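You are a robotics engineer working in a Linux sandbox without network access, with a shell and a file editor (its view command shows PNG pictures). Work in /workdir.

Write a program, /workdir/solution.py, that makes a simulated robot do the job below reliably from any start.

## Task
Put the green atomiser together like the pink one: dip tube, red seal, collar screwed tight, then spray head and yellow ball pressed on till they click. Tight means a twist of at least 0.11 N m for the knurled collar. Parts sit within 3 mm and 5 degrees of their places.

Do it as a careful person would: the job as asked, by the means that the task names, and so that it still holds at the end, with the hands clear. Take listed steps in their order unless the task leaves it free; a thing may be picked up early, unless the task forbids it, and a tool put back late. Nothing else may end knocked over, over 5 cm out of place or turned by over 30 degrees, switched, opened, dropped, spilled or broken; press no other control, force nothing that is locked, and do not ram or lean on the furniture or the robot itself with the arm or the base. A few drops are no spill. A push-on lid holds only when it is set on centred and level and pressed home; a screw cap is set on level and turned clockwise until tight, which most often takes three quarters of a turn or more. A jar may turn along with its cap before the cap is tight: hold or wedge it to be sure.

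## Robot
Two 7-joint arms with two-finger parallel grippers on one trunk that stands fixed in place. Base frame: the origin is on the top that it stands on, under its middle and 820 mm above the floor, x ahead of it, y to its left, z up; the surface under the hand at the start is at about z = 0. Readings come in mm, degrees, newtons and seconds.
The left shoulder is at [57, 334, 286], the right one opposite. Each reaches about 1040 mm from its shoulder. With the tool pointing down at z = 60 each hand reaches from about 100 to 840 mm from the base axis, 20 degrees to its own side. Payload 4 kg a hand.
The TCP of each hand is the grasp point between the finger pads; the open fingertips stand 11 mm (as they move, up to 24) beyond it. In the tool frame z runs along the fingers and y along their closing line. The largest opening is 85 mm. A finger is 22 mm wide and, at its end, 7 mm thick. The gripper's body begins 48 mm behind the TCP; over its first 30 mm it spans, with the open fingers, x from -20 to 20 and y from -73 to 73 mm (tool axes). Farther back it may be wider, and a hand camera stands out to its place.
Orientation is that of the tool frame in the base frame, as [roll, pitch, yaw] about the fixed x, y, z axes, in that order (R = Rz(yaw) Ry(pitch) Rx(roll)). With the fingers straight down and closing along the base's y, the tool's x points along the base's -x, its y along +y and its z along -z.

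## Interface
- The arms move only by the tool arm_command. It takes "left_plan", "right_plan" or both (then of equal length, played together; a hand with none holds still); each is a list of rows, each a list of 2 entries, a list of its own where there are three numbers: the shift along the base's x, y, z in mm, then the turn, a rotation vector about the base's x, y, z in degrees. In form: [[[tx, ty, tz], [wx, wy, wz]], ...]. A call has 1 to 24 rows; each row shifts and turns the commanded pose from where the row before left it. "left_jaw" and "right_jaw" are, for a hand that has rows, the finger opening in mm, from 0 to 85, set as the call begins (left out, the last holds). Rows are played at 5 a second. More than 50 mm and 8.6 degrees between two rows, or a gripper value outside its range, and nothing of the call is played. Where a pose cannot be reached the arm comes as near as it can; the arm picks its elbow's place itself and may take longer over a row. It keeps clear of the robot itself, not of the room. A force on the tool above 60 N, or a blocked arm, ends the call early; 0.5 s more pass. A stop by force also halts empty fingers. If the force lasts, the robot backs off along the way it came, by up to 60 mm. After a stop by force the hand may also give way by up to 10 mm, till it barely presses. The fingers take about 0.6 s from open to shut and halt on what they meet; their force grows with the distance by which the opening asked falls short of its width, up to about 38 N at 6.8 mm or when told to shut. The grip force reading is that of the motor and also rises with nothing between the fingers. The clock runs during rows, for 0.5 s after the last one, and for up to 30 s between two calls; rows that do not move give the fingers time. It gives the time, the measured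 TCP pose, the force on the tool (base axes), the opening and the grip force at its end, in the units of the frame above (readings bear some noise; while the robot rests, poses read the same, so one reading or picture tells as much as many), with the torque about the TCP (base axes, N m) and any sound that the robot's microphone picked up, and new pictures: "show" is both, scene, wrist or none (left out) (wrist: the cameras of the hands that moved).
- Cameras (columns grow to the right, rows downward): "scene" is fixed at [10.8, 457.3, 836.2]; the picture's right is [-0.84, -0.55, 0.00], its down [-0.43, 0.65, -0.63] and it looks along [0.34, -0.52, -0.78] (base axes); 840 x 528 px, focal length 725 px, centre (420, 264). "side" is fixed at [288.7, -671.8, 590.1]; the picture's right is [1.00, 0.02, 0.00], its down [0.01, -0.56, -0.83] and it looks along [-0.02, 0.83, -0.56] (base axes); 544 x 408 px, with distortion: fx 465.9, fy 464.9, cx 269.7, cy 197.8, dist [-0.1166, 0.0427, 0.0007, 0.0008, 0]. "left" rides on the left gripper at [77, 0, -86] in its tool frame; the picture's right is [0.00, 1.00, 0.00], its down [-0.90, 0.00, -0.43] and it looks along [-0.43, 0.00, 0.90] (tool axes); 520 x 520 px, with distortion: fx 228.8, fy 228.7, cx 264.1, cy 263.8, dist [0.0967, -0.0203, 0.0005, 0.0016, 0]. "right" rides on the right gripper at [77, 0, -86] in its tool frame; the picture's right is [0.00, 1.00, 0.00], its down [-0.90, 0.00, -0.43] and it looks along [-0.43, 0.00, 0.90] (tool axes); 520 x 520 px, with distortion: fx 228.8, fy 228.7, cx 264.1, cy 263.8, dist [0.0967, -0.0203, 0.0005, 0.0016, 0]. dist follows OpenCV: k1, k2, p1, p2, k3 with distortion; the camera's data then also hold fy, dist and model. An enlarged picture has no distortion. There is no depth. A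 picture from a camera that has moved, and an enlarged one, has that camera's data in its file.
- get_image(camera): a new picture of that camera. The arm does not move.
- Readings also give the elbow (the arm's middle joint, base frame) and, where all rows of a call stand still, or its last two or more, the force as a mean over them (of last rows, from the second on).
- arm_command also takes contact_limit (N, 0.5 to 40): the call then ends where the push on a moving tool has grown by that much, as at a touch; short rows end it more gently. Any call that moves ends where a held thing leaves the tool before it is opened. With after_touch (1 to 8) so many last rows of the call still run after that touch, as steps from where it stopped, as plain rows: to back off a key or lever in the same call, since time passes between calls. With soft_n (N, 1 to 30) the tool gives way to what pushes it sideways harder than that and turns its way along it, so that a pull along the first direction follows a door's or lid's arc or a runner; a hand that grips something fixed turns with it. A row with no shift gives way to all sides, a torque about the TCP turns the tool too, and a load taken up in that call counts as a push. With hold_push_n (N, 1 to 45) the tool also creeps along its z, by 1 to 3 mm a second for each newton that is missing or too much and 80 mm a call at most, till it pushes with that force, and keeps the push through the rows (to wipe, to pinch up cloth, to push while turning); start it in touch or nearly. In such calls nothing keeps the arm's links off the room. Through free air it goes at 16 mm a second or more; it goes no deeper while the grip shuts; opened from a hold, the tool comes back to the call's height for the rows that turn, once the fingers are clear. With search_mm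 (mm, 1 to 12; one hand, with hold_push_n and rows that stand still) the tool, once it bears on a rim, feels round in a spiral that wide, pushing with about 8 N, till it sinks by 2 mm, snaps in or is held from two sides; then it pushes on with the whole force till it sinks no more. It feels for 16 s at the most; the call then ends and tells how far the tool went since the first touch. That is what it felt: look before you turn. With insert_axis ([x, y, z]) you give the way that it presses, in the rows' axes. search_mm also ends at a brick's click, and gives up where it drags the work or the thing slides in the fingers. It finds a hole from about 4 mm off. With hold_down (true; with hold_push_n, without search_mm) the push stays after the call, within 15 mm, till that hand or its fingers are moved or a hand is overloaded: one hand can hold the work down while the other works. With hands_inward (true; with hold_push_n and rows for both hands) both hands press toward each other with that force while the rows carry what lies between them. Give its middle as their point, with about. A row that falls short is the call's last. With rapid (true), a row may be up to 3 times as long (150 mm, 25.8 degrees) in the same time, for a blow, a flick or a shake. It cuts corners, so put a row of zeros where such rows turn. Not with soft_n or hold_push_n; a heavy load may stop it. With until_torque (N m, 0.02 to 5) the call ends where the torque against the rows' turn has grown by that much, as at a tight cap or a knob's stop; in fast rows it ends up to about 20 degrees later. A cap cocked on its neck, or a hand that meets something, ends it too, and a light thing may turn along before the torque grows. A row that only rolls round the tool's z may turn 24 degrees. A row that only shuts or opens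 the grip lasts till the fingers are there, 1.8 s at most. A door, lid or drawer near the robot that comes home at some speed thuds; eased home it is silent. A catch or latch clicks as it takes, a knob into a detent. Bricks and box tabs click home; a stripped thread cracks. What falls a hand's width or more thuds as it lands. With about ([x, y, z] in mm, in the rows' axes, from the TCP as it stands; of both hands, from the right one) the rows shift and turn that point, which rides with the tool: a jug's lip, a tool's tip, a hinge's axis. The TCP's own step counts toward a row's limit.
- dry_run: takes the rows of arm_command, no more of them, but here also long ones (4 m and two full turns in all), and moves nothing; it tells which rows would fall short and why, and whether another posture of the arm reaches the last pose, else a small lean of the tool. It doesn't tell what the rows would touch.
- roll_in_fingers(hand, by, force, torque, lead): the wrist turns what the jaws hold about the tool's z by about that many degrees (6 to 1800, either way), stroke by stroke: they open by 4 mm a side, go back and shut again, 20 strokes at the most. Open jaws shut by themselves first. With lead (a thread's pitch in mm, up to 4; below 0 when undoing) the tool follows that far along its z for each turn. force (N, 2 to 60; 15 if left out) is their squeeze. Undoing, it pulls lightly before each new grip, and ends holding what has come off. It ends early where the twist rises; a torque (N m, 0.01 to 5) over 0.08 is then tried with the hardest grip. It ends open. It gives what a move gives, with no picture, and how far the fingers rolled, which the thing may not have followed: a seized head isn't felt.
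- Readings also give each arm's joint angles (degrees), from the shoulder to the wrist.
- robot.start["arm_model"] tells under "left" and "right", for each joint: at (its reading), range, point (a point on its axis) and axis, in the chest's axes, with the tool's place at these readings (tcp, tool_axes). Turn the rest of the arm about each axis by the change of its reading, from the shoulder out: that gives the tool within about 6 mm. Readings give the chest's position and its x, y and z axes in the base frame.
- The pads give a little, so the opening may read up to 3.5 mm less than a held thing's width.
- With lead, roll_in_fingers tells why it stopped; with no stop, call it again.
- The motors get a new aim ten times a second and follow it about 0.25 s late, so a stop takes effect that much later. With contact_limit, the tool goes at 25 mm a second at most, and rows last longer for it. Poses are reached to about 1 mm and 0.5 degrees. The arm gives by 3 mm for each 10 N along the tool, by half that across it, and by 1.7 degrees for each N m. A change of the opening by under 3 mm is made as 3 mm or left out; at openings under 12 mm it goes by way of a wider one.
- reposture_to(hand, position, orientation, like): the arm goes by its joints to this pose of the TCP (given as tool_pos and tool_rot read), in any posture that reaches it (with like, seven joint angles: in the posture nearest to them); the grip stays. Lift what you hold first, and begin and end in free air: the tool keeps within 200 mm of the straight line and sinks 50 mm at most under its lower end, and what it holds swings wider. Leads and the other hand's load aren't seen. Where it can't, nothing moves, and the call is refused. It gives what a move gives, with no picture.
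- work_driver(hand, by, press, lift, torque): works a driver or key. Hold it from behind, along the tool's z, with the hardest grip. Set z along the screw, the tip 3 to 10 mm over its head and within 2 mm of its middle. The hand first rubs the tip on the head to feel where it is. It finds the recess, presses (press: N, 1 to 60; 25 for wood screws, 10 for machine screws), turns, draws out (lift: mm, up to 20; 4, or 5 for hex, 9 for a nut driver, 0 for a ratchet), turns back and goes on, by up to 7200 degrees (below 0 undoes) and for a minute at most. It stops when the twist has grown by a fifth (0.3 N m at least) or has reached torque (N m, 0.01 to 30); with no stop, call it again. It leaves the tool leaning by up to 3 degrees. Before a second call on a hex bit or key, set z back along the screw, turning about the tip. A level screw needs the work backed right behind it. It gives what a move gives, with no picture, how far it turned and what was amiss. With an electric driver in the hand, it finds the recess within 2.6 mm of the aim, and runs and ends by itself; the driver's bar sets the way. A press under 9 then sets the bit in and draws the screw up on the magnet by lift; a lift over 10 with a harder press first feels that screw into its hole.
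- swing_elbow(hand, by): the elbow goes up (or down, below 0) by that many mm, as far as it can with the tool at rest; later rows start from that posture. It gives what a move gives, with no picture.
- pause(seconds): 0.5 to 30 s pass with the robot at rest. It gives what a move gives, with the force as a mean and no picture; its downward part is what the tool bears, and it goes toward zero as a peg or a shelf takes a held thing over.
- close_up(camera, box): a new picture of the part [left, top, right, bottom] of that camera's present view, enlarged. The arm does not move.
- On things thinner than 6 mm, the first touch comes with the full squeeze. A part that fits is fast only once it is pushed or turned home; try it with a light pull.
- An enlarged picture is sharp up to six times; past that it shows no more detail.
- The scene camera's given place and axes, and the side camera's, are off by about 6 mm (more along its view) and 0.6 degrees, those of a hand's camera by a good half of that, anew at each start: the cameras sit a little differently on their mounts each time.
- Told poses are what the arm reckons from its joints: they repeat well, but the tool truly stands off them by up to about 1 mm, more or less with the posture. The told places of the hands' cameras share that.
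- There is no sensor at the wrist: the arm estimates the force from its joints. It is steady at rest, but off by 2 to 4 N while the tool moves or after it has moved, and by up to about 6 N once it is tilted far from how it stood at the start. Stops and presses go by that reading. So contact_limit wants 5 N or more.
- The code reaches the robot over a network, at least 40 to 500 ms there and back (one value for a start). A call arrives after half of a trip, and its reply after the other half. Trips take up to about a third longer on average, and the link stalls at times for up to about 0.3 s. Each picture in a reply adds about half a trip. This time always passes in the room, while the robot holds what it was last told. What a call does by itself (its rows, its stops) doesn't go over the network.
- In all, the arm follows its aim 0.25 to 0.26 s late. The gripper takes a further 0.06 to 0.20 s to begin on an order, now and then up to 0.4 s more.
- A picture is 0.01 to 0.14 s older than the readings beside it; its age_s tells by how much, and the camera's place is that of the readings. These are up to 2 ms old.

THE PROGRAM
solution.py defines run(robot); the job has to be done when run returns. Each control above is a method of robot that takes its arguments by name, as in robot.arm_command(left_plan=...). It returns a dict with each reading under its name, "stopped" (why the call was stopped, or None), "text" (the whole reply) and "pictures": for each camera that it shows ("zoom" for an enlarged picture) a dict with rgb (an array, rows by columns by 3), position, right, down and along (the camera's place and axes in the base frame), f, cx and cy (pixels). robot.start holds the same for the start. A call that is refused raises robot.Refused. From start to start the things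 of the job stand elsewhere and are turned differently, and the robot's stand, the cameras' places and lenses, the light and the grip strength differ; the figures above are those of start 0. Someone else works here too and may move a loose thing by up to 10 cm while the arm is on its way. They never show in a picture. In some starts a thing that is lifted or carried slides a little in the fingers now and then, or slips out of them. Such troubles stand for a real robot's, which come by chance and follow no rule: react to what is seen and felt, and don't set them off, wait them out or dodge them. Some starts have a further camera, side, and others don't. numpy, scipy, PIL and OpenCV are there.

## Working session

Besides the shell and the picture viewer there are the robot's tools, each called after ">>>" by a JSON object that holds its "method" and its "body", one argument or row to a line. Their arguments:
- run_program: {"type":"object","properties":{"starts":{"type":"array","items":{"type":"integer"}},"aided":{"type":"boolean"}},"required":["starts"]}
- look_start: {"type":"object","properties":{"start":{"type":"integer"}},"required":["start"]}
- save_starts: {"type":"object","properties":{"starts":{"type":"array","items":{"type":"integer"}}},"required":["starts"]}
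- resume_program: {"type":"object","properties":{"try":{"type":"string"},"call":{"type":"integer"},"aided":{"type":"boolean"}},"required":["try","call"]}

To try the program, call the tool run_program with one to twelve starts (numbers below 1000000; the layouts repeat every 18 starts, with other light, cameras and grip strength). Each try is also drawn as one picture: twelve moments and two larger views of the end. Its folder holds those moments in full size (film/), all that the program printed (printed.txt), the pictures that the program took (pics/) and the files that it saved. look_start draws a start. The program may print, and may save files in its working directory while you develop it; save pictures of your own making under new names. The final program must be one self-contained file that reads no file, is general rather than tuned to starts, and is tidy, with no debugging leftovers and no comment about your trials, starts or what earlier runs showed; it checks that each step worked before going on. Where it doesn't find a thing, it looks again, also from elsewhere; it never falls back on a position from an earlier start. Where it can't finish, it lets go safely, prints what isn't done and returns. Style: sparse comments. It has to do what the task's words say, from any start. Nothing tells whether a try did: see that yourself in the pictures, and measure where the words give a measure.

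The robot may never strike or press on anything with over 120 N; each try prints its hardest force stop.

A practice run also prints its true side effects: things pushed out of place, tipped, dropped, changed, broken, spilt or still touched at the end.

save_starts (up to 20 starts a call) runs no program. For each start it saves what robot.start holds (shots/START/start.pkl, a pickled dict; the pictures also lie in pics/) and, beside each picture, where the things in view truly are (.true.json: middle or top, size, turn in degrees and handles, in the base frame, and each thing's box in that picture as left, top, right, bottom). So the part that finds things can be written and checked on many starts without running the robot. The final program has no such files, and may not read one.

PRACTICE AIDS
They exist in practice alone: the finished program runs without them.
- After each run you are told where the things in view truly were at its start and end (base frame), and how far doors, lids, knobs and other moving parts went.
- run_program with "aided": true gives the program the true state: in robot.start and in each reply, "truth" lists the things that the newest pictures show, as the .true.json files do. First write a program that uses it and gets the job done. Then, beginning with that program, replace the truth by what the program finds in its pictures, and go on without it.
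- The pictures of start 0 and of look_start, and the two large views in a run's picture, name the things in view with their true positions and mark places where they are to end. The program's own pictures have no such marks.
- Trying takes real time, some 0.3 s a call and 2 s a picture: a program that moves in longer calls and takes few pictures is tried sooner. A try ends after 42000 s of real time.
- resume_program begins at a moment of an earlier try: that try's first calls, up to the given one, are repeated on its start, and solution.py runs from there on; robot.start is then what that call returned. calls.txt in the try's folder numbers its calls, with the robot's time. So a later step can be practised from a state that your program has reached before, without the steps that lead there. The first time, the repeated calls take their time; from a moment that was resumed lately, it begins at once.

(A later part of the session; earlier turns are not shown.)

```bash
cd /workdir && sed -n 420,1060p main.py
```

```text
            bearings = bearing + shape.roughness * np.arange(-3, 4, 1.5)
            _, middle, tilt, bearing = best(middle, tilt + np.arange(-14, 15, 7), bearings, offsets, fine)
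            axis = direction(tilt, bearing)
            fits.append(self.refine(shape, middle - axis * shape.middle, axis, z_slack=15, lean_slack=8))
        return max(fits, key=lambda fit: fit.support)

    def nozzle_bearing(self, head_at):
        def score(bearing):
            return self.search(NOZZLE, head_at + UP * NOZZLE_Z, STILL[None], turn(UP * bearing)[:, 0])[0]

        rough = max(range(0, 360, 3), key=score)
        near = np.arange(rough - 5, rough + 6)
        scores = np.array([score(bearing) for bearing in near])
        return float(np.average(near, weights=np.maximum(scores - scores.max() + 0.15, 0)))


class Arm:
    def __init__(self, robot, side, state):
        self.robot, self.side, self.state = robot, side, state
        self.sign = 1 if side == "left" else -1
        self.shoulder = np.array([60.0, 335.0 * self.sign, 286.0])
        self.rest = np.array([330.0, 540.0 * self.sign, 270.0])
        self.mount = np.zeros(6)
        self.load = self.hold = None
        self.lens = state["pictures"][side]
        self.lens_at = (self.lens["position"] - self.at) @ self.axes
        self.lens_axes = self.axes.T @ np.column_stack([self.lens[k] for k in ("right", "down", "along")])
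        self.aim, self.aim_axes = self.at, self.axes

    def reading(self, name):
        return self.state[f"{self.side}_{name}"]

    @property
    def at(self):
        return np.array(self.reading("tool_pos"), float)

    @property
    def axes(self):
        return Rotation.from_euler("xyz", self.reading("tool_rot"), degrees=True).as_matrix()

    @property
    def push(self):
        return float(self.reading("force")[2])

    @property
    def gap(self):
        return float(self.reading("finger_gap"))

    @property
    def load_at(self):
        return self.at + self.axes @ self.hold.at

    @property
    def yaw(self):
        """The hand's yaw, counted on past a half turn as its last joint has gone."""
        rough = self.bearing(self.at) - self.sign * (self.reading("joint angles")[6] - 176)
        return rough + (self.reading("tool_rot")[2] - rough) % 360 - 180

    def bearing(self, point):
        return bearing_of(np.subtract(point[:2], self.shoulder[:2]))

    def wound(self, point, yaw, period=360, margin=6):
        """The yaw, give or take whole periods, that lies first within the last joint's range at this point."""
        least = self.sign * self.bearing(point) + margin
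        return self.sign * (least + (self.sign * yaw - least) % period)

    def yaws(self, point):
        """Yaws that keep the last joint off its stop; first the plain ones with the camera clear of the other arm."""
        def cost(yaw):
            camera = at_height(point, 0) + pointing_down(yaw) @ self.lens_at
            return abs(yaw) + 5 * max(0, 150 - apart(camera, self.shoulder * [1, -1, 1]))

        least = self.sign * self.bearing(point) + 12
        return sorted((self.sign * yaw for yaw in range(-90, 360, 10) if 0 <= yaw - least < 336), key=cost)

    def reaches(self, point, yaw, tilt):
        """Whether the hand could turn to yaw, then tilt and go down to point."""
        shift = point - self.aim
        rows = [[(shift * LEVEL).tolist(), [0, 0, float(yaw - self.yaw)]],
                [(shift * UP).tolist(), spin_between(np.eye(3), tilt).tolist()]]
        return "fall short" not in self.robot.dry_run(**{f"{self.side}_plan": rows})["text"]

    def call(self, control, **arguments):
        reply = getattr(self.robot, control)(**arguments)
        self.state.update(reply)
        return reply

    def play(self, rows, jaw=None, **options):
        """Plays (shift, spin) rows and tracks the commanded pose, which the readings only scatter around."""
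        if jaw is not None:
            options[f"{self.side}_jaw"] = float(jaw)
        plan = [[np.round(shift, 3).tolist(), np.round(spin, 3).tolist()] for shift, spin in rows]
        reply = self.call("arm_command", **{f"{self.side}_plan": plan}, **options)
        for shift, spin in rows:
            self.aim, self.aim_axes = self.aim + shift, turn(spin) @ self.aim_axes
        if reply["stopped"]:
            self.aim[2] = self.at[2]
        if reply["stopped"] or abs(self.push) < 7:
            self.resync()
        left = "left the tool" in (reply["stopped"] or "")
        if self.load and (left or self.gap < max(self.load.width - 5, self.load.width / 2)):
            name, self.load = self.load.name, None
            raise Slipped(f"the {name} slipped out of the fingers")
        return reply

    def resync(self):
        if np.linalg.norm(self.aim - self.at) > 3.5:
            self.aim = self.at
        if np.linalg.norm(spin_between(self.aim_axes, self.axes)) > 2:
            self.aim_axes = self.axes

    def move(self, at, axes=None, step=40.0, **options):
        shift = np.asarray(at, float) - self.aim
        spin = STILL if axes is None else spin_between(self.aim_axes, axes)
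        count = int(max(1, np.ceil(np.linalg.norm(shift) / step), np.ceil(np.linalg.norm(spin) / 8)))
        for done in range(0, count, 24):
            reply = self.play([(shift / count, spin / count)] * min(24, count - done), **options)
            if reply["stopped"]:
                break
        return reply

    def rise(self, by, step=20.0, **options):
        return self.move(self.aim + UP * by, step=step, **options)

    def descend(self, by, step=3.0):
        return self.rise(-by, step, contact_limit=7)

    def set_jaw(self, opening):
        self.play([(STILL, STILL)], jaw=opening)

    def roll_to(self, yaw):
        by = yaw - self.yaw
        count = int(abs(by) // 20 + 1)
        self.play([(STILL, UP * by / count)] * count)

    def align(self, offset, goal, within):
        """Hops until the tool point at offset stands over goal; plain small shifts would be swallowed."""
        for gain in (0.7, 0.5, 0.4, 0.3, 0.3, 0.3):
            miss = (goal - self.at - self.axes @ offset) * LEVEL
            if np.linalg.norm(miss) < within:
                break
            self.play([(gain * miss + 4 * UP, STILL), (-4 * UP, STILL)])

    def ceiling(self, point):
        return min(TRAVEL_Z, np.sqrt(max(715 ** 2 - apart(point, self.shoulder) ** 2, 150 ** 2)) - 23)

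    def travel(self, point, yaw=None, z=None, **options):
        """Goes up, then across to stand over point."""
        if self.aim[2] < self.ceiling(self.aim) - 2:
            self.move(at_height(self.aim, self.ceiling(self.aim)))
        yaw = self.yaws(point)[0] if yaw is None else self.wound(point, yaw)
        if lean(-self.aim_axes[:, 2]) > 15:
            self.move(self.aim, pointing_down(self.yaw))
        if abs(yaw - self.yaw) > 120:
            self.roll_to(yaw - np.sign(yaw - self.yaw) * 90)
        goal = at_height(point, z or self.ceiling(point))
        self.move(goal, pointing_down(yaw), **options)
        return np.linalg.norm(self.at - goal) < 8

    def park(self):
        if apart(self.at, self.rest) > 20:
            self.travel(self.rest, self.sign * 70, self.rest[2])

    def unwind(self):
        """Draws back from the wall and goes to rest with the elbow upright and no joint wound up."""
        self.move([self.rest[0], self.at[1], max(self.at[2], 290)])
        self.move(self.rest)
        bearing = self.sign * self.bearing(self.rest)
        self.call("reposture_to", hand=self.side, position=self.rest.tolist(), orientation=[180, 0, -110 * self.sign],
                  like=[-bearing, 8, 0, 106, 0, 66, 110 + bearing])
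        self.aim, self.aim_axes = self.at, self.axes

    def look(self, point, radius):
        """A close picture of what lies within radius of point."""
        local = ((point - self.at) @ self.axes - self.lens_at - self.mount[:3]) @ self.lens_axes
        flat = local[:2] / local[2]
        k1, k2 = self.lens.get("dist", np.zeros(5))[:2]
        flat *= 1 + k1 * (flat @ flat) + k2 * (flat @ flat) ** 2
        centre = np.array([self.lens["cx"], self.lens["cy"]]) + self.lens["f"] * flat
        size = np.array(self.lens["rgb"].shape[1::-1])
        half = int(np.clip(self.lens["f"] * radius / local[2], size[0] / 12 + 1, size.min() / 2))
        u, v = np.clip(centre, half, size - half).astype(int).tolist()
        reply = self.robot.close_up(camera=self.side, box=[u - half, v - half, u + half, v + half])
        return View(reply["pictures"]["zoom"], self.at, self.axes, self.mount)

    def calibrate(self, neck):
        """Looks at the bare neck from several sides to find both it and the camera's true mount."""
        def misses(q):
            rows = [q[:3] / 4, q[3:6] / 0.35, [(q[8] - BOTTLE.seat) / 0.1]]
            for view, points, found, normals, weight in sights:
                view.correct(q[:6])
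                rows.append(0.15 * weight * ((view.project(points + q[6:]) - found) * normals).sum(1))
            return np.concatenate(rows)

        shape, sights, mount = BOTTLE.shape, [], self.mount
        for yaw, distance in ((0, None), (-10, 125), (60, 125), (130, 125), (60, 200)):
            if distance:
                axes = pointing_down(self.sign * yaw)
                self.move(neck - axes @ (self.lens_at + distance * self.lens_axes[:, 2]), axes)
            span = 10 if distance else 28
            view = self.look(neck, span + 20)
            fit = view.refine(shape, view.search(shape, neck, grid(span, 0.3))[1], z_slack=10)
            points, tangents = view.outline(shape, fit.at, UP, 1.0)
            sights.append((view, points - fit.at, *view.edges(points, tangents, 2)))
            best = least_squares(misses, np.r_[self.mount, neck if distance else fit.at], loss="soft_l1")
            if fit.support < 0.6 or np.mean(np.abs(best.fun)) > 0.3:
                self.mount = mount
                return None
            self.mount, neck = best.x[:6], best.x[6:]
        return neck

    def past_fingers(self, points):
        """Which points the hand's camera sees without a finger in front of or right beside them."""
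        local, lens = (points - self.at) @ self.axes, self.lens_at + self.mount[:3]
        beyond = local[:, 2] - tip_reach(self.gap)
        crossing = local[:, 0] + (lens[0] - local[:, 0]) * beyond / (local[:, 2] - lens[2])
        return (np.abs(local[:, 1]) < self.gap / 2 - 0.7) | ((beyond > 0) & (crossing > 11.5))

    def check_load(self):
        """Measures anew how the held part sits in the fingers."""
        shape = self.load.whole or self.load.shape
        guess, axis = self.load_at, self.axes @ self.hold.axis
        view = self.look(guess + axis * (shape.top + shape.bottom / 2) / 2, 38)
        offsets = grid(8, 0.3, self.axes[:, 0], self.axes[:, 2])
        tilts = np.outer((0, -3, 3, -7, 7, -12, 12, -18, 18), self.axes[:, 1])
        fit = view.leaning(shape, guess, offsets, tilts, axis, guess[2], self.past_fingers)
        if fit.support > 0.45:
            self.hold = Fit((fit.at - self.at) @ self.axes, fit.axis @ self.axes, fit.support)

    def bring(self, goal, **options):
        """Moves the held part to goal, setting it upright if it leans in the fingers."""
        axes, axis = self.aim_axes, self.aim_axes @ self.hold.axis
        if lean(axis) > (1.2 if self.load.whole else 3):
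            axes = upright_to(axis).T @ axes
        return self.move(goal - axes @ self.hold.at, axes, **options)

    def press(self, lowest):
        """Pushes straight down in small steps, and eases off again; tells whether something clicked."""
        line, start, steer, clicked = self.at, self.aim, STILL, False
        inward = (self.shoulder - line) * LEVEL / apart(self.shoulder, line)
        while not clicked and self.push < MAX_PUSH and self.at[2] > lowest and self.at[2] - self.aim[2] < 32:
            steer = 0.5 * steer + 0.75 * (line - self.at) * LEVEL
            z = self.aim[2] - 2
            reply = self.move(at_height(start + steer + inward * SPLAY * (self.at[2] - z), z))
            clicked = bool(re.search(r"heard:.*(snap|click)", reply["text"]))
            if reply["stopped"]:
                break
        reply = self.move(at_height(start, self.at[2]))
        return clicked or bool(re.search(r"heard:.*(snap|click)", reply["text"]))

    def release(self):
        part, self.load = self.load, None
        self.set_jaw(part.width + 14)


class Job:
    def __init__(self, robot):
        state = dict(robot.start)
        self.arms = [Arm(robot, side, state) for side in ("left", "right")]
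        self.overviews, self.emptied, self.obstacles, self.stack = [], [], [], [BOTTLE]
        self.centre = self.heading = self.clearing = self.taken_from = None
        self.lost_over_bottle = False

    def use(self, arm):
        for other in self.arms:
            if other is not arm:
                other.park()
        self.arm = arm

    def survey(self, lookouts):
        self.overviews, self.emptied = [], []
        for lookout in lookouts:
            self.arm.travel(lookout, z=270, jaw=None if self.arm.load else 85)
            self.overviews.append(self.arm.look(at_height(lookout, 30) - [30, 0, 0], 260))

    def sightings(self, part):
        """Likely places of the part: from the pictures so far, then from fresh ones taken elsewhere."""
        for lookouts, count in (((), 2), (LOOKOUTS[:2], 4), (LOOKOUTS[2:], 12)):
            if lookouts:
                self.survey(lookouts)
            lists = []
            for patch in part.patches:
                places = []
                for _, place in sorted((entry for view in self.overviews for entry in view.spot(*patch)),
                                       key=lambda entry: -entry[0]):
                    fitted = part in STEPS and apart(place, self.centre) < 40
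                    if not fitted and all(apart(place, other) > 22 for other in places + self.emptied):
                        places.append(place)
                lists.append(places)
            yield from (places[rank] for rank in range(count) for places in lists if rank < len(places))

    def find(self, part, either_hand=True):
        """Brings a hand over the part; gives its pose and the picture that shows it."""
        for place in self.sightings(part):
            if either_hand:
                self.use(min(self.arms, key=lambda arm: abs(apart(place, arm.shoulder) - 480)))
            if not self.arm.travel(place):
                continue
            guess = at_height(place, part.rests[0])
            view = self.arm.look(guess + UP * part.shape.top / 2, 50)
            fit = view.standing(part.shape, guess, 25, part.rests)
            if fit.support < part.shape.enough + 0.17 and part.fallen and place[2] < 50:
                middle = at_height(place, BOARD_Z + part.shape.radius)
                wide = self.arm.look(middle, 75) if part.whole else view
                lying = wide.lying(part.whole or part.shape, middle, 18, part.fallen.tilts)
                if lying.support > max(part.shape.enough + 0.06, fit.support):
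                    return lying, wide
            if fit.support > part.shape.enough:
                return fit, view
        raise Unfinished(f"the {part.name} was not found")

    def prepare(self):
        for arm in self.arms:
            arm.unwind()
        self.survey(LOOKOUTS[:2])
        for arm in self.arms:
            self.use(arm)
            self.calibrate()
        model, view = self.find(MODEL, either_hand=False)
        self.heading = view.nozzle_bearing(at_height(model.at, HEAD.seat))
        self.obstacles = [Obstacle(model.at, 17, BALL.seat + BALL.shape.top)]
        for at in (self.centre, model.at):
            self.obstacles += [Obstacle(at, 41, 27), Obstacle(at, 27, 68)]

    def calibrate(self):
        for place in self.sightings(BOTTLE):
            if self.arm.travel(place):
                self.centre = self.arm.calibrate(at_height(place, BOTTLE.seat))
                if self.centre is not None:
                    return
        raise Unfinished("the bottle was not found")

    def sight_stack(self):
        """Stands over the bottle and measures where its topmost part is."""
        arm, last = self.arm, self.stack[-1]
        guess = at_height(self.centre, last.seat)
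        fit = arm.look(guess + UP * last.shape.top / 2, 32).standing(last.shape, guess, 5, (last.seat,))
        self.centre = fit.at
        if fit.support < 0.4:
            self.centre = self.find(BOTTLE._replace(shape=last.shape, rests=(last.seat,)), either_hand=False)[0].at
        return self.centre

    def crowding(self, at, axes, gap):
        """How far the hand in this pose reaches into the room kept round the obstacles, in all."""
        spheres = hand_spheres(gap)
        points, total = at + spheres[:, :3] @ axes.T, 0.0
        for obstacle in self.obstacles + [Obstacle(self.centre, 16, self.stack_top())]:
            beside = np.abs((points - obstacle.at) @ turn(UP * self.heading))[:, :2].max(1) - obstacle.half_width
            room = np.maximum(beside, points[:, 2] - obstacle.top) - spheres[:, 3]
            total += np.maximum(3 - room, 0).sum()
        return total

    def stack_top(self):
        return max(done.seat + done.shape.top for done in self.stack)

    def grip(self, part, fit, view, yaws, pinches, slant=0.0):
        """Takes the part with the hand at this angle to its axis, in the roomiest of the ways; gives the yaw."""
        def grip_point(fit, yaw, pinch):
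            tips = fit.at + pinch.along * fit.axis + pinch.above * np.cross(fit.axis, side)
            return tips - (tilt @ pointing_down(yaw))[:, 2] * tip_reach(pinch.width)

        def crowding(yaw, pinch):
            hand = grip_point(fit, yaw, pinch), tilt @ pointing_down(yaw), pinch.width + 14
            return self.crowding(*hand) + (12 * view.clutter(*hand) if fit.at[2] < 50 else 0)

        def lower(z, step, slack):
            arm.descend(arm.at[2] - z, step)
            if arm.at[2] > z + slack:
                for finger in arm.at + hand_spheres(opening)[:2, :3] @ arm.axes.T:
                    self.obstacles.append(Obstacle(finger, 6, finger[2] + 5))
                raise Retry(f"the fingers met something beside the {part.name}")

        arm, shape = self.arm, part.whole if slant and part.whole else part.shape
        side = turn(UP * bearing_of(fit.axis))[:, 1]
        tilt = turn(side * (lean(fit.axis) - slant) if slant else STILL)
        ways = [(arm.wound(fit.at, yaw), pinch) for pinch in pinches for yaw in yaws]
        for yaw, pinch in sorted(ways, key=lambda way: round(crowding(*way) / 2)):
            goal, opening = grip_point(fit, yaw, pinch), pinch.width + 14
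            if arm.reaches(goal, yaw, tilt):
                break
        else:
            raise Unfinished(f"the {part.name} is out of reach")
        arm.travel(goal, yaw, jaw=opening)
        if slant:
            arm.move(arm.aim, tilt @ pointing_down(yaw))
        lower(goal[2] + shape.top - part.tips + 10, 30, 4.5)
        view = arm.look(fit.at + fit.axis * (shape.top + shape.bottom) / 2, 32 - shape.bottom / 3)
        if lean(fit.axis) < 1:
            fit = view.standing(shape, fit.at, 6, part.rests if fit.at[2] < 50 else fit.at[2:])
        else:
            fit = view.leaning(shape, fit.at, grid(4, 0.3), grid(2, 2), fit.axis)
        if fit.support < 0.45:
            raise Retry(f"the {part.name} is no longer where it was")
        goal = grip_point(fit, yaw, pinch)
        arm.align(STILL, goal, 0.5)
        lower(goal[2], 5, 4.5 if part is BALL else 2.5)
        arm.set_jaw(pinch.jaw)
        if abs(arm.gap - pinch.width) > min(3, pinch.width / 2):
            arm.set_jaw(opening)
            raise Retry(f"the fingers did not close on the {part.name}")
        in_plane = arm.axes * [1, 0, 1]
        arm.load = part._replace(width=pinch.width)
        arm.hold = Fit((fit.at - arm.at) @ in_plane, fit.axis @ in_plane, 1.0)
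        self.taken_from = arm.at, yaw
        self.emptied.append(fit.at)
        arm.rise(20 if slant else 20 - (part.whole or part.shape).bottom, step=10)
        return yaw

    def locate(self, part):
        """Finds the part, which may have dropped onto the bottle."""
        if self.lost_over_bottle:
            self.arm.travel(self.centre, jaw=part.width + 14)
            with suppress(Retry):
                fit, view = self.inspect(part)
                if fit.support > 0.6:
                    return fit, view
        return self.find(part)

    def pick(self, part):
        """Takes the part up; gives the yaw that it wants over the bottle, if any."""
        fit, view = self.locate(part)
        if lean(fit.axis) > 25:
            return self.pick_fallen(part, fit, view)
        if part is TUBE and fit.at[2] < part.rests[0] + 5:
            self.obstacles.append(Obstacle(fit.at, 17, part.rests[0]))
        loose = part is SEAL and abs(fit.at[2] - part.rests[0]) > 2
        pinches = [LOOSE_SEAL if loose else Pinch(part.tips, 0, part.width)]
        if part is HEAD:
            nozzle = view.nozzle_bearing(fit.at)
            return self.grip(part, fit, view, (nozzle - 180, nozzle), pinches) + self.heading - nozzle
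        self.grip(part, fit, view, self.arm.yaws(fit.at), pinches)
        return None

    def pick_fallen(self, part, fit, view):
        """Lays a fallen part in the open, then takes it slantwise and turns it upright; the tube stays in the hand."""
        arm, bearing = self.arm, bearing_of(fit.axis)
        if self.clearing is None:
            self.clearing = max((view.clearing() for view in self.overviews), key=lambda entry: entry[0])[1]
        if apart(fit.at, self.clearing) > 60 or abs(wrapped(bearing - self.heading)) > 45:
            yaw = self.grip(part, fit, view, (bearing, bearing + 180), part.fallen.square, 90)
            arm.travel(self.clearing, yaw + self.heading - bearing)
            arm.move(self.clearing + UP * (part.shape.radius + 35) - arm.axes @ arm.hold.at * LEVEL)
            arm.descend(30)
            arm.release()
            raise Retry(f"the {part.name} had fallen over and now lies in the open")
        self.grip(part, fit, view, (bearing,), [part.fallen.slanted], SLANT)
        if part is TUBE:
            return self.heading - 180
        arm.travel(self.clearing, self.heading - 180)
        arm.bring(self.clearing + UP * 40)
        arm.check_load()
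        arm.bring(self.clearing + UP * 14)
        arm.descend(18)
        arm.release()
        raise Retry(f"the {part.name} has been stood up")

    def set_on(self, part, yaw):
        """Lowers the held part onto the bottle until it has found its way in."""
        arm = self.arm
        clear = self.stack_top() + 5 - (part.whole or part.shape).bottom
        for nudge in (0, 0, 1.5, -1.5):
            arm.travel(self.centre, yaw)
            goal = self.sight_stack() + nudge * arm.axes[:, 0]
            arm.bring(at_height(goal, clear + 8))
            arm.check_load()
            arm.bring(at_height(goal, clear))
            arm.align(arm.hold.at, goal, 0.4)
            arm.descend(arm.load_at[2] - part.seat + 2)
            if arm.load_at[2] < part.entry:
                return
            arm.rise(clear - arm.load_at[2], step=10)
        raise Unfinished(f"the {part.name} would not go on")

    def inspect(self, part):
        """Lifts the open hand off the part on the bottle and measures how that sits."""
        arm, shape = self.arm, part.shape
        seat = at_height(self.centre, part.seat)
        arm.move(at_height(arm.aim, max(part.entry + shape.top, 114) + 34), step=15)
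        if lean(-arm.aim_axes[:, 2]) > 15:
            arm.move(at_height(seat, arm.aim[2]), pointing_down(arm.yaw))
        view = arm.look(seat + UP * (shape.top + part.entry - part.seat) / 2, 36)
        heights = np.arange(-2, part.entry - part.seat + 3, 0.4)
        offsets = (grid(1.2, 0.4)[:, None] + heights[:, None] * UP).reshape(-1, 3)
        fit = view.leaning(shape, seat, offsets, grid(3, 3))
        if fit.support < 0.35 or part is SEAL and view.shows("red", fit.at[2] + shape.top, 7, 9.5, fit.at) < 0.15:
            raise Retry(f"the {part.name} is not on the bottle")
        return fit, view

    def drop_in(self, part):
        self.arm.release()
        if self.inspect(part)[0].at[2] > part.seat + 3:
            raise Unfinished(f"the {part.name} is not all the way in")

    def press_on(self, part):
        """Presses the part home in the grip or, if it slides there, with the fingertips from above."""
        arm = self.arm
        beyond = 2.5 if part.crown else 0.6
        clicked = arm.press(arm.at[2] - arm.load_at[2] + part.seat - beyond)
        arm.release()
        shoulder, jaw = part.shoulder
        reach = shoulder + tip_reach(jaw)
        for pushes_left in (2, 1, 0):
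            fit, view = self.inspect(part)
            if fit.at[2] < part.seat + 2 * part.shape.roughness and (clicked or not part.crown):
                return self.straighten(part, fit, view) if part.crown else None
            if pushes_left:
                middle = fit.at + fit.axis * shoulder
                arm.move(at_height(middle, arm.aim[2]), pointing_down(arm.yaw))
                arm.align(STILL, middle, 0.5)
                arm.descend(arm.at[2] - fit.at[2] - reach - 3.5)
                arm.set_jaw(jaw)
                clicked |= arm.press(part.seat + reach - 3)
                arm.rise(2, jaw=part.width + 14)
        raise Unfinished(f"the {part.name} did not go home")

    def straighten(self, part, fit, view):
        """A snapped-on part may lean or face aside; pinching its crown centres it over the collar and can turn it."""
        arm, (height, width) = self.arm, part.crown
        for pinches_left in range(4, -1, -1):
            self.centre = view.standing(COLLAR.shape, at_height(self.centre, COLLAR.seat), 3, [COLLAR.seat]).at
            miss = (view.in_line(fit.at + fit.axis * height, part.seat + height) - self.centre) * LEVEL
            twist = wrapped(self.heading - view.nozzle_bearing(fit.at)) if part is HEAD else 0
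            if max(np.linalg.norm(miss), abs(twist) / 2.5) < (1.0 if pinches_left > 1 else 1.8):
                return
            if pinches_left:
                yaw = arm.wound(self.centre, bearing_of(miss) + 90, period=180, margin=12 + abs(twist))
                goal = at_height(self.centre - 0.2 * miss, part.seat + height - 4 + tip_reach(width))
                arm.roll_to(yaw)
                arm.move(at_height(goal, arm.aim[2]), pointing_down(yaw), jaw=width + 20)
                arm.descend(arm.at[2] - goal[2], step=5)
                arm.align(STILL, goal, 0.4)
                arm.set_jaw(0)
                if abs(twist) > 1:
                    play = 3 * np.sign(twist)  # of the bottle in its nest
                    for spin in (twist + play, -play):
                        arm.move(arm.aim, turn(UP * spin) @ arm.aim_axes)
                arm.set_jaw(part.width + 14)
                fit, view = self.inspect(part)
        raise Unfinished(f"the {part.name} does not sit straight")

    def screw_down(self, part):
        arm = self.arm
        yaw, pivot = arm.yaw, arm.axes @ arm.hold.at
        arm.play([(STILL, STILL)] * 3, hold_push_n=6)
        arm.play([(STILL, -15 * UP)] * 8, hold_push_n=6, about=pivot.tolist())
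        grip = arm.load_at[2] + part.tips + tip_reach(part.width)
        arm.aim = arm.at - UP * arm.push / 3
        arm.release()
        arm.move(at_height(self.centre, grip), pointing_down(arm.yaw))
        stalls = 0
        for _ in range(8):
            reply = arm.call("roll_in_fingers", hand=arm.side, by=500, force=20, torque=COLLAR_TORQUE, lead=2)
            stalled = "torque" in (reply["stopped"] or "")
            stalls = stalls + 1 if stalled and reply["fingers rolled"] < 15 else int(stalled)
            if stalls == 2:
                break
        arm.aim, arm.aim_axes = arm.at, arm.axes
        arm.rise(45)
        arm.roll_to(yaw)
        if stalls < 2 or self.inspect(part)[0].at[2] > part.seat + 1.5:
            raise Unfinished(f"the {part.name} is not tight")

    def fit(self, part):
        self.set_on(part, self.pick(part))
        fasten = self.screw_down if part is COLLAR else self.press_on if part.shoulder else self.drop_in
        fasten(part)
        self.stack.append(part)
        self.lost_over_bottle = False

    def persist(self, part):
        for _ in range(12):
            try:
                return self.fit(part)
            except Retry as trouble:
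                print(f"Starting over: {trouble}.")
                self.lost_over_bottle = isinstance(trouble, Slipped) and apart(self.arm.at, self.centre) < 40
                self.overviews = []
        raise Unfinished("too many tries")

    def finish(self):
        """Puts back whatever is still held and takes the hands clear."""
        arm = self.arm
        with suppress(Slipped):
            if arm.load:
                at, yaw = self.taken_from
                arm.travel(at, yaw)
                arm.descend(arm.at[2] - at[2], step=8)
                arm.release()
        arm.move(at_height(arm.aim, max(arm.aim[2], arm.ceiling(arm.aim))))
        arm.park()


def run(robot):
    job = Job(robot)
    try:
        job.prepare()
        for part in STEPS:
            job.persist(part)
        print("The atomiser is put together.")
    except (Unfinished, robot.Refused) as trouble:
        print(f"Stopped: {trouble}. Not done: {', '.join(part.name for part in STEPS[len(job.stack) - 1:])}.")
    job.finish()
```

```bash
cd /workdir && cat dev2.py && cat drop.py how1.py && cat explib.py mk.py && ls runs | tail -20
```

```text
import pickle, builtins
np.set_printoptions(precision=2, suppress=True, linewidth=170)
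_log = open('log.txt', 'w')
def log(*a): builtins.print(*a, file=_log); _log.flush()
def print(*a): builtins.print(*a); log('>>>', *a)
_n = [0, 0]
def truth(o):
    t = o['truth']; t = t['things'] if isinstance(t, dict) else t
    return {x['name']: x for x in t}
def short(o):
    if 'truth' not in o: return ''
    return '; '.join(f"{k[-6:]} {[int(c) for c in t['centre']]} y{t.get('yaw'):.0f} t{t.get('tilt')}" for k, t in truth(o).items() if k in ('dip tube', 'neck seal', 'knurled collar', 'spray head', 'squeeze ball', 'green atomiser bottle'))
_call = Arm.call
def call(self, control, **a):
    o = _call(self, control, **a); h = self.side; _n[1] += 1
    extra = [l[:150] for l in o['text'].split('\n') if not l.startswith(('left_', 'right_', 't:', 'chest', 'truth', 'left joints allow', 'right joints allow', 'stopped'))]
    opts = {k.replace(h + '_', '').replace('contact_limit', 'cl'): v for k, v in a.items() if not k.endswith('_plan') and k not in ('hand', 'about', 'like', 'position', 'orientation')}
    r = o[h + '_tool_rot']; tilt = f' tilt{(r[0] % 360 - 180):.1f},{r[1]:.1f}' if max(abs(r[0] % 360 - 180), abs(r[1])) > 0.8 else ''
    stop = (o['stopped'] or '')
    log(f"#{_n[1]} {o['t']:.0f}s", h[0], '' if control == 'arm_command' else control[:4], opts or '', o[h+'_tool_pos'], f'y{self.yaw:.0f}{tilt}', 'F', [round(x) for x in o[h+'_force']], 'gap', o[h+'_finger_gap'], 'TOUCH' if 'changed by as much' in stop else stop[:200], extra or '', '  J', [round(x) for x in o[h+'_joint angles']], [round(x) for x in o[h+'_elbow']])
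    return o
Arm.call = call
_look = Arm.look
def look(self, point, radius):
    rb = self.robot
    class Spy:
        def close_up(s, **k):
            o = rb.close_up(**k)
            if 'truth' in o: log('   T', short(o))
            return o
    self.robot = Spy()
    try: v = _look(self, point, radius)
    finally: self.robot = rb
    _n[0] += 1; _n[1] += 1; v.n = _n[0]
    pickle.dump({k: x for k, x in v.__dict__.items() if k not in ('tones', 'directions')} | dict(gap=self.gap, point=point, side=self.side), open(f'view{v.n:03d}.pkl', 'wb'))
    cv2.imwrite(f'fit{v.n:03d}.jpg', v.rgb[..., ::-1])
    return v
Arm.look = look
_refine = View.refine
def refine(self, shape, at, *a, **k):
    f = _refine(self, shape, at, *a, **k)
    return report(self, shape, f, k)
def report(self, shape, f, k):
    name = ([p.name for p in (BOTTLE,) + STEPS if shape in (p.shape, p.whole)] + ['?'])[0]
    log(f'   fit v{getattr(self, "n", 0)} {name}', f.at, 'tool', (f.at - self.tool_at) @ self.tool_axes, f'lean {np.degrees(f.axis @ self.tool_axes if k.get("keep") else f.axis)[:2].round(1)} sup {f.support:.2f}', 'HELD' if k.get('keep') else f"zs{k.get('z_slack', 0)}")
    im = self.rgb[..., ::-1].copy()
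    for u in self.project(self.outline(shape, f.at, f.axis, 1.2, k.get('keep'))[0]):
        cv2.circle(im, tuple(np.round(u * 8).astype(int).tolist()), 6, (255, 0, 0), -1, cv2.LINE_AA, 3)
    cv2.putText(im, f'{getattr(self, "n", 0)} {f.support:.2f}', (5, 25), 0, .9, (255, 255, 0), 2)
    cv2.imwrite(f'fit{getattr(self, "n", 0):03d}.jpg', im)
    return f
View.refine = refine
_spot = View.spot
def spot(self, *patch):
    r = _spot(self, *patch); log(f'   spot v{self.n} {patch}', [(round(s, 2), int(p[0]), int(p[1])) for s, p in r]); return r
View.spot = spot
_cal = Arm.calibrate
def cal(self, neck):
    r = _cal(self, neck); log('   MOUNT', self.side, self.mount.round(3).tolist(), r); return r
Arm.calibrate = cal
for _m in ('pick', 'pick_fallen', 'set_on', 'drop_in', 'press_on', 'screw_down', 'straighten'):
    def _wrap(f, m):
        def g(self, part, *a):
            log('==', m, part.name, *a[:1] if m == 'set_on' else ()); return f(self, part, *a)
        return g
    setattr(Job, _m, _wrap(getattr(Job, _m), _m))

_reaches = Arm.reaches
def reaches(self, point, yaw, tilt):
    r = _reaches(self, point, yaw, tilt); _n[1] += 1; log('   dry', round(yaw), round(lean(tilt[:, 2])), r); return r
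Arm.reaches = reaches

_nb = View.nozzle_bearing
def nb(self, at):
    r = _nb(self, at); log('   NOZ', round(r, 1)); return r
View.nozzle_bearing = nb
_lying = View.lying
def lying(self, shape, *a):
    keep = View.refine; View.refine = _refine
    try: f = _lying(self, shape, *a)
    finally: View.refine = keep
    log(f'   LYING v{self.n}', f.at, f'tilt {lean(f.axis):.0f} b{bearing_of(f.axis):.0f} sup {f.support:.2f}'); return f
View.lying = lying
_shows = View.shows
def shows(self, *a):
    r = _shows(self, *a); log(f'   RED {r:.2f}'); return r
View.shows = shows
_leaning = View.leaning
def leaning(self, shape, guess, offsets, tilts, axis=UP, height=None, keep=None):
    saved = View.refine; View.refine = _refine
    try: f = _leaning(self, shape, guess, offsets, tilts, axis, height, keep)
    finally: View.refine = saved
    report(self, shape, f, dict(keep=keep, z_slack=2.5)); return f
View.leaning = leaning

_dropped = set()
_set_on = Job.set_on
def set_on(self, part, yaw):
    if part.name not in _dropped and part in DROPS:
        _dropped.add(part.name)
        rng = np.random.default_rng(int(abs(self.centre[0] * 1000)) + len(_dropped))
        arm = self.arm
        f, z, sd = HOW(rng)
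        arm.travel(self.taken_from[0] * (1 - f) + self.centre * f + rng.normal(0, sd, 3), arm.yaw) if f else None
        if z: arm.move(at_height(arm.aim + rng.normal(0, sd, 3), arm.aim[2] + z if not f else z))
        log('>>> DROP', part.name, round(f, 2), arm.at)
        arm.load = None
        arm.play([(STILL, STILL)] * 5, jaw=part.width + 20)
        raise Slipped('test drop')
    return _set_on(self, part, yaw)
Job.set_on = set_on
DROPS = STEPS
def HOW(rng): return rng.uniform(0.0, 1.0), None, 3

def boot(robot):
    st = dict(robot.pause(seconds=0.5)); st['pictures'] = {}
    for h in ('left', 'right'):
        st['pictures'][h] = robot.get_image(camera=h)['pictures'][h]
    class Rb:
        def __getattr__(s, k): return st if k == 'start' else getattr(robot, k)
    return Rb()
NAMES = ('dip tube', 'neck seal', 'knurled collar', 'spray head', 'squeeze ball', 'green atomiser bottle')
def tr(o, names=NAMES[3:]):
    log('   T', '; '.join(f"{k[-4:]} {[int(c) for c in t['centre']]} y{t['yaw']:.0f} t{t['tilt']}" for k, t in truth(o).items() if k in names))
def see(arm, names=NAMES[3:]):
    tr(arm.robot.get_image(camera=arm.side), names)
def zoom(robot, cam, p, r, name):
    pic = robot.get_image(camera=cam)['pictures'][cam]
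    d = np.array(p) - pic['position']; z = d @ pic['along']
    u = pic['cx'] + pic['f'] * (d @ pic['right']) / z; v = pic['cy'] + pic['f'] * (d @ pic['down']) / z; h = pic['f'] * r / z
    o = robot.close_up(camera=cam, box=[int(u - h), int(v - h), int(u + h), int(v + h)])
    cv2.imwrite(name, o['pictures']['zoom']['rgb'][..., ::-1]); tr(o)
def job43(robot):
    job = Job(boot(robot)); L, R = job.arms
    L.mount = np.array([-0.751,-1.71,-0.593,-0.02,-0.074,0.014]); R.mount = np.array([-0.941,-0.808,-1.81,-0.125,-0.078,-0.068])
    job.centre = np.array([290.47, -102.56, 86])
    return job, L, R
# mk.py RUN exp.py : builds solution.py for a resume experiment
import sys,re
L=open(f'runs/{sys.argv[1]}/log.txt').read().split('\n')
M={l.split()[1]:l for l in L if 'MOUNT' in l and 'None' not in l}
g=lambda l:re.findall(r'\[([^\]]*)\]',l)
pre=f'''
def jobof(robot):
    job = Job(boot(robot)); L, R = job.arms
    L.mount = np.array([{g(M['left'])[0]}]); R.mount = np.array([{g(M['right'])[0]}])
    job.centre = np.array({[float(x) for x in g(M['right'])[1].split()]})
    return job, L, R
'''
open('solution.py','w').write(''.join(open(f).read() for f in ('main.py','dev2.py','explib.py'))+pre+open(sys.argv[2]).read())
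028_start63
028_start64
028_start65
029_start59
030_start59
030_start60
030_start61
030_start62
030_start63
030_start66
030_start67
030_start68
031_start61
032_start0
032_start1
032_start2
032_start3
032_start4
032_start5
033_start61
```

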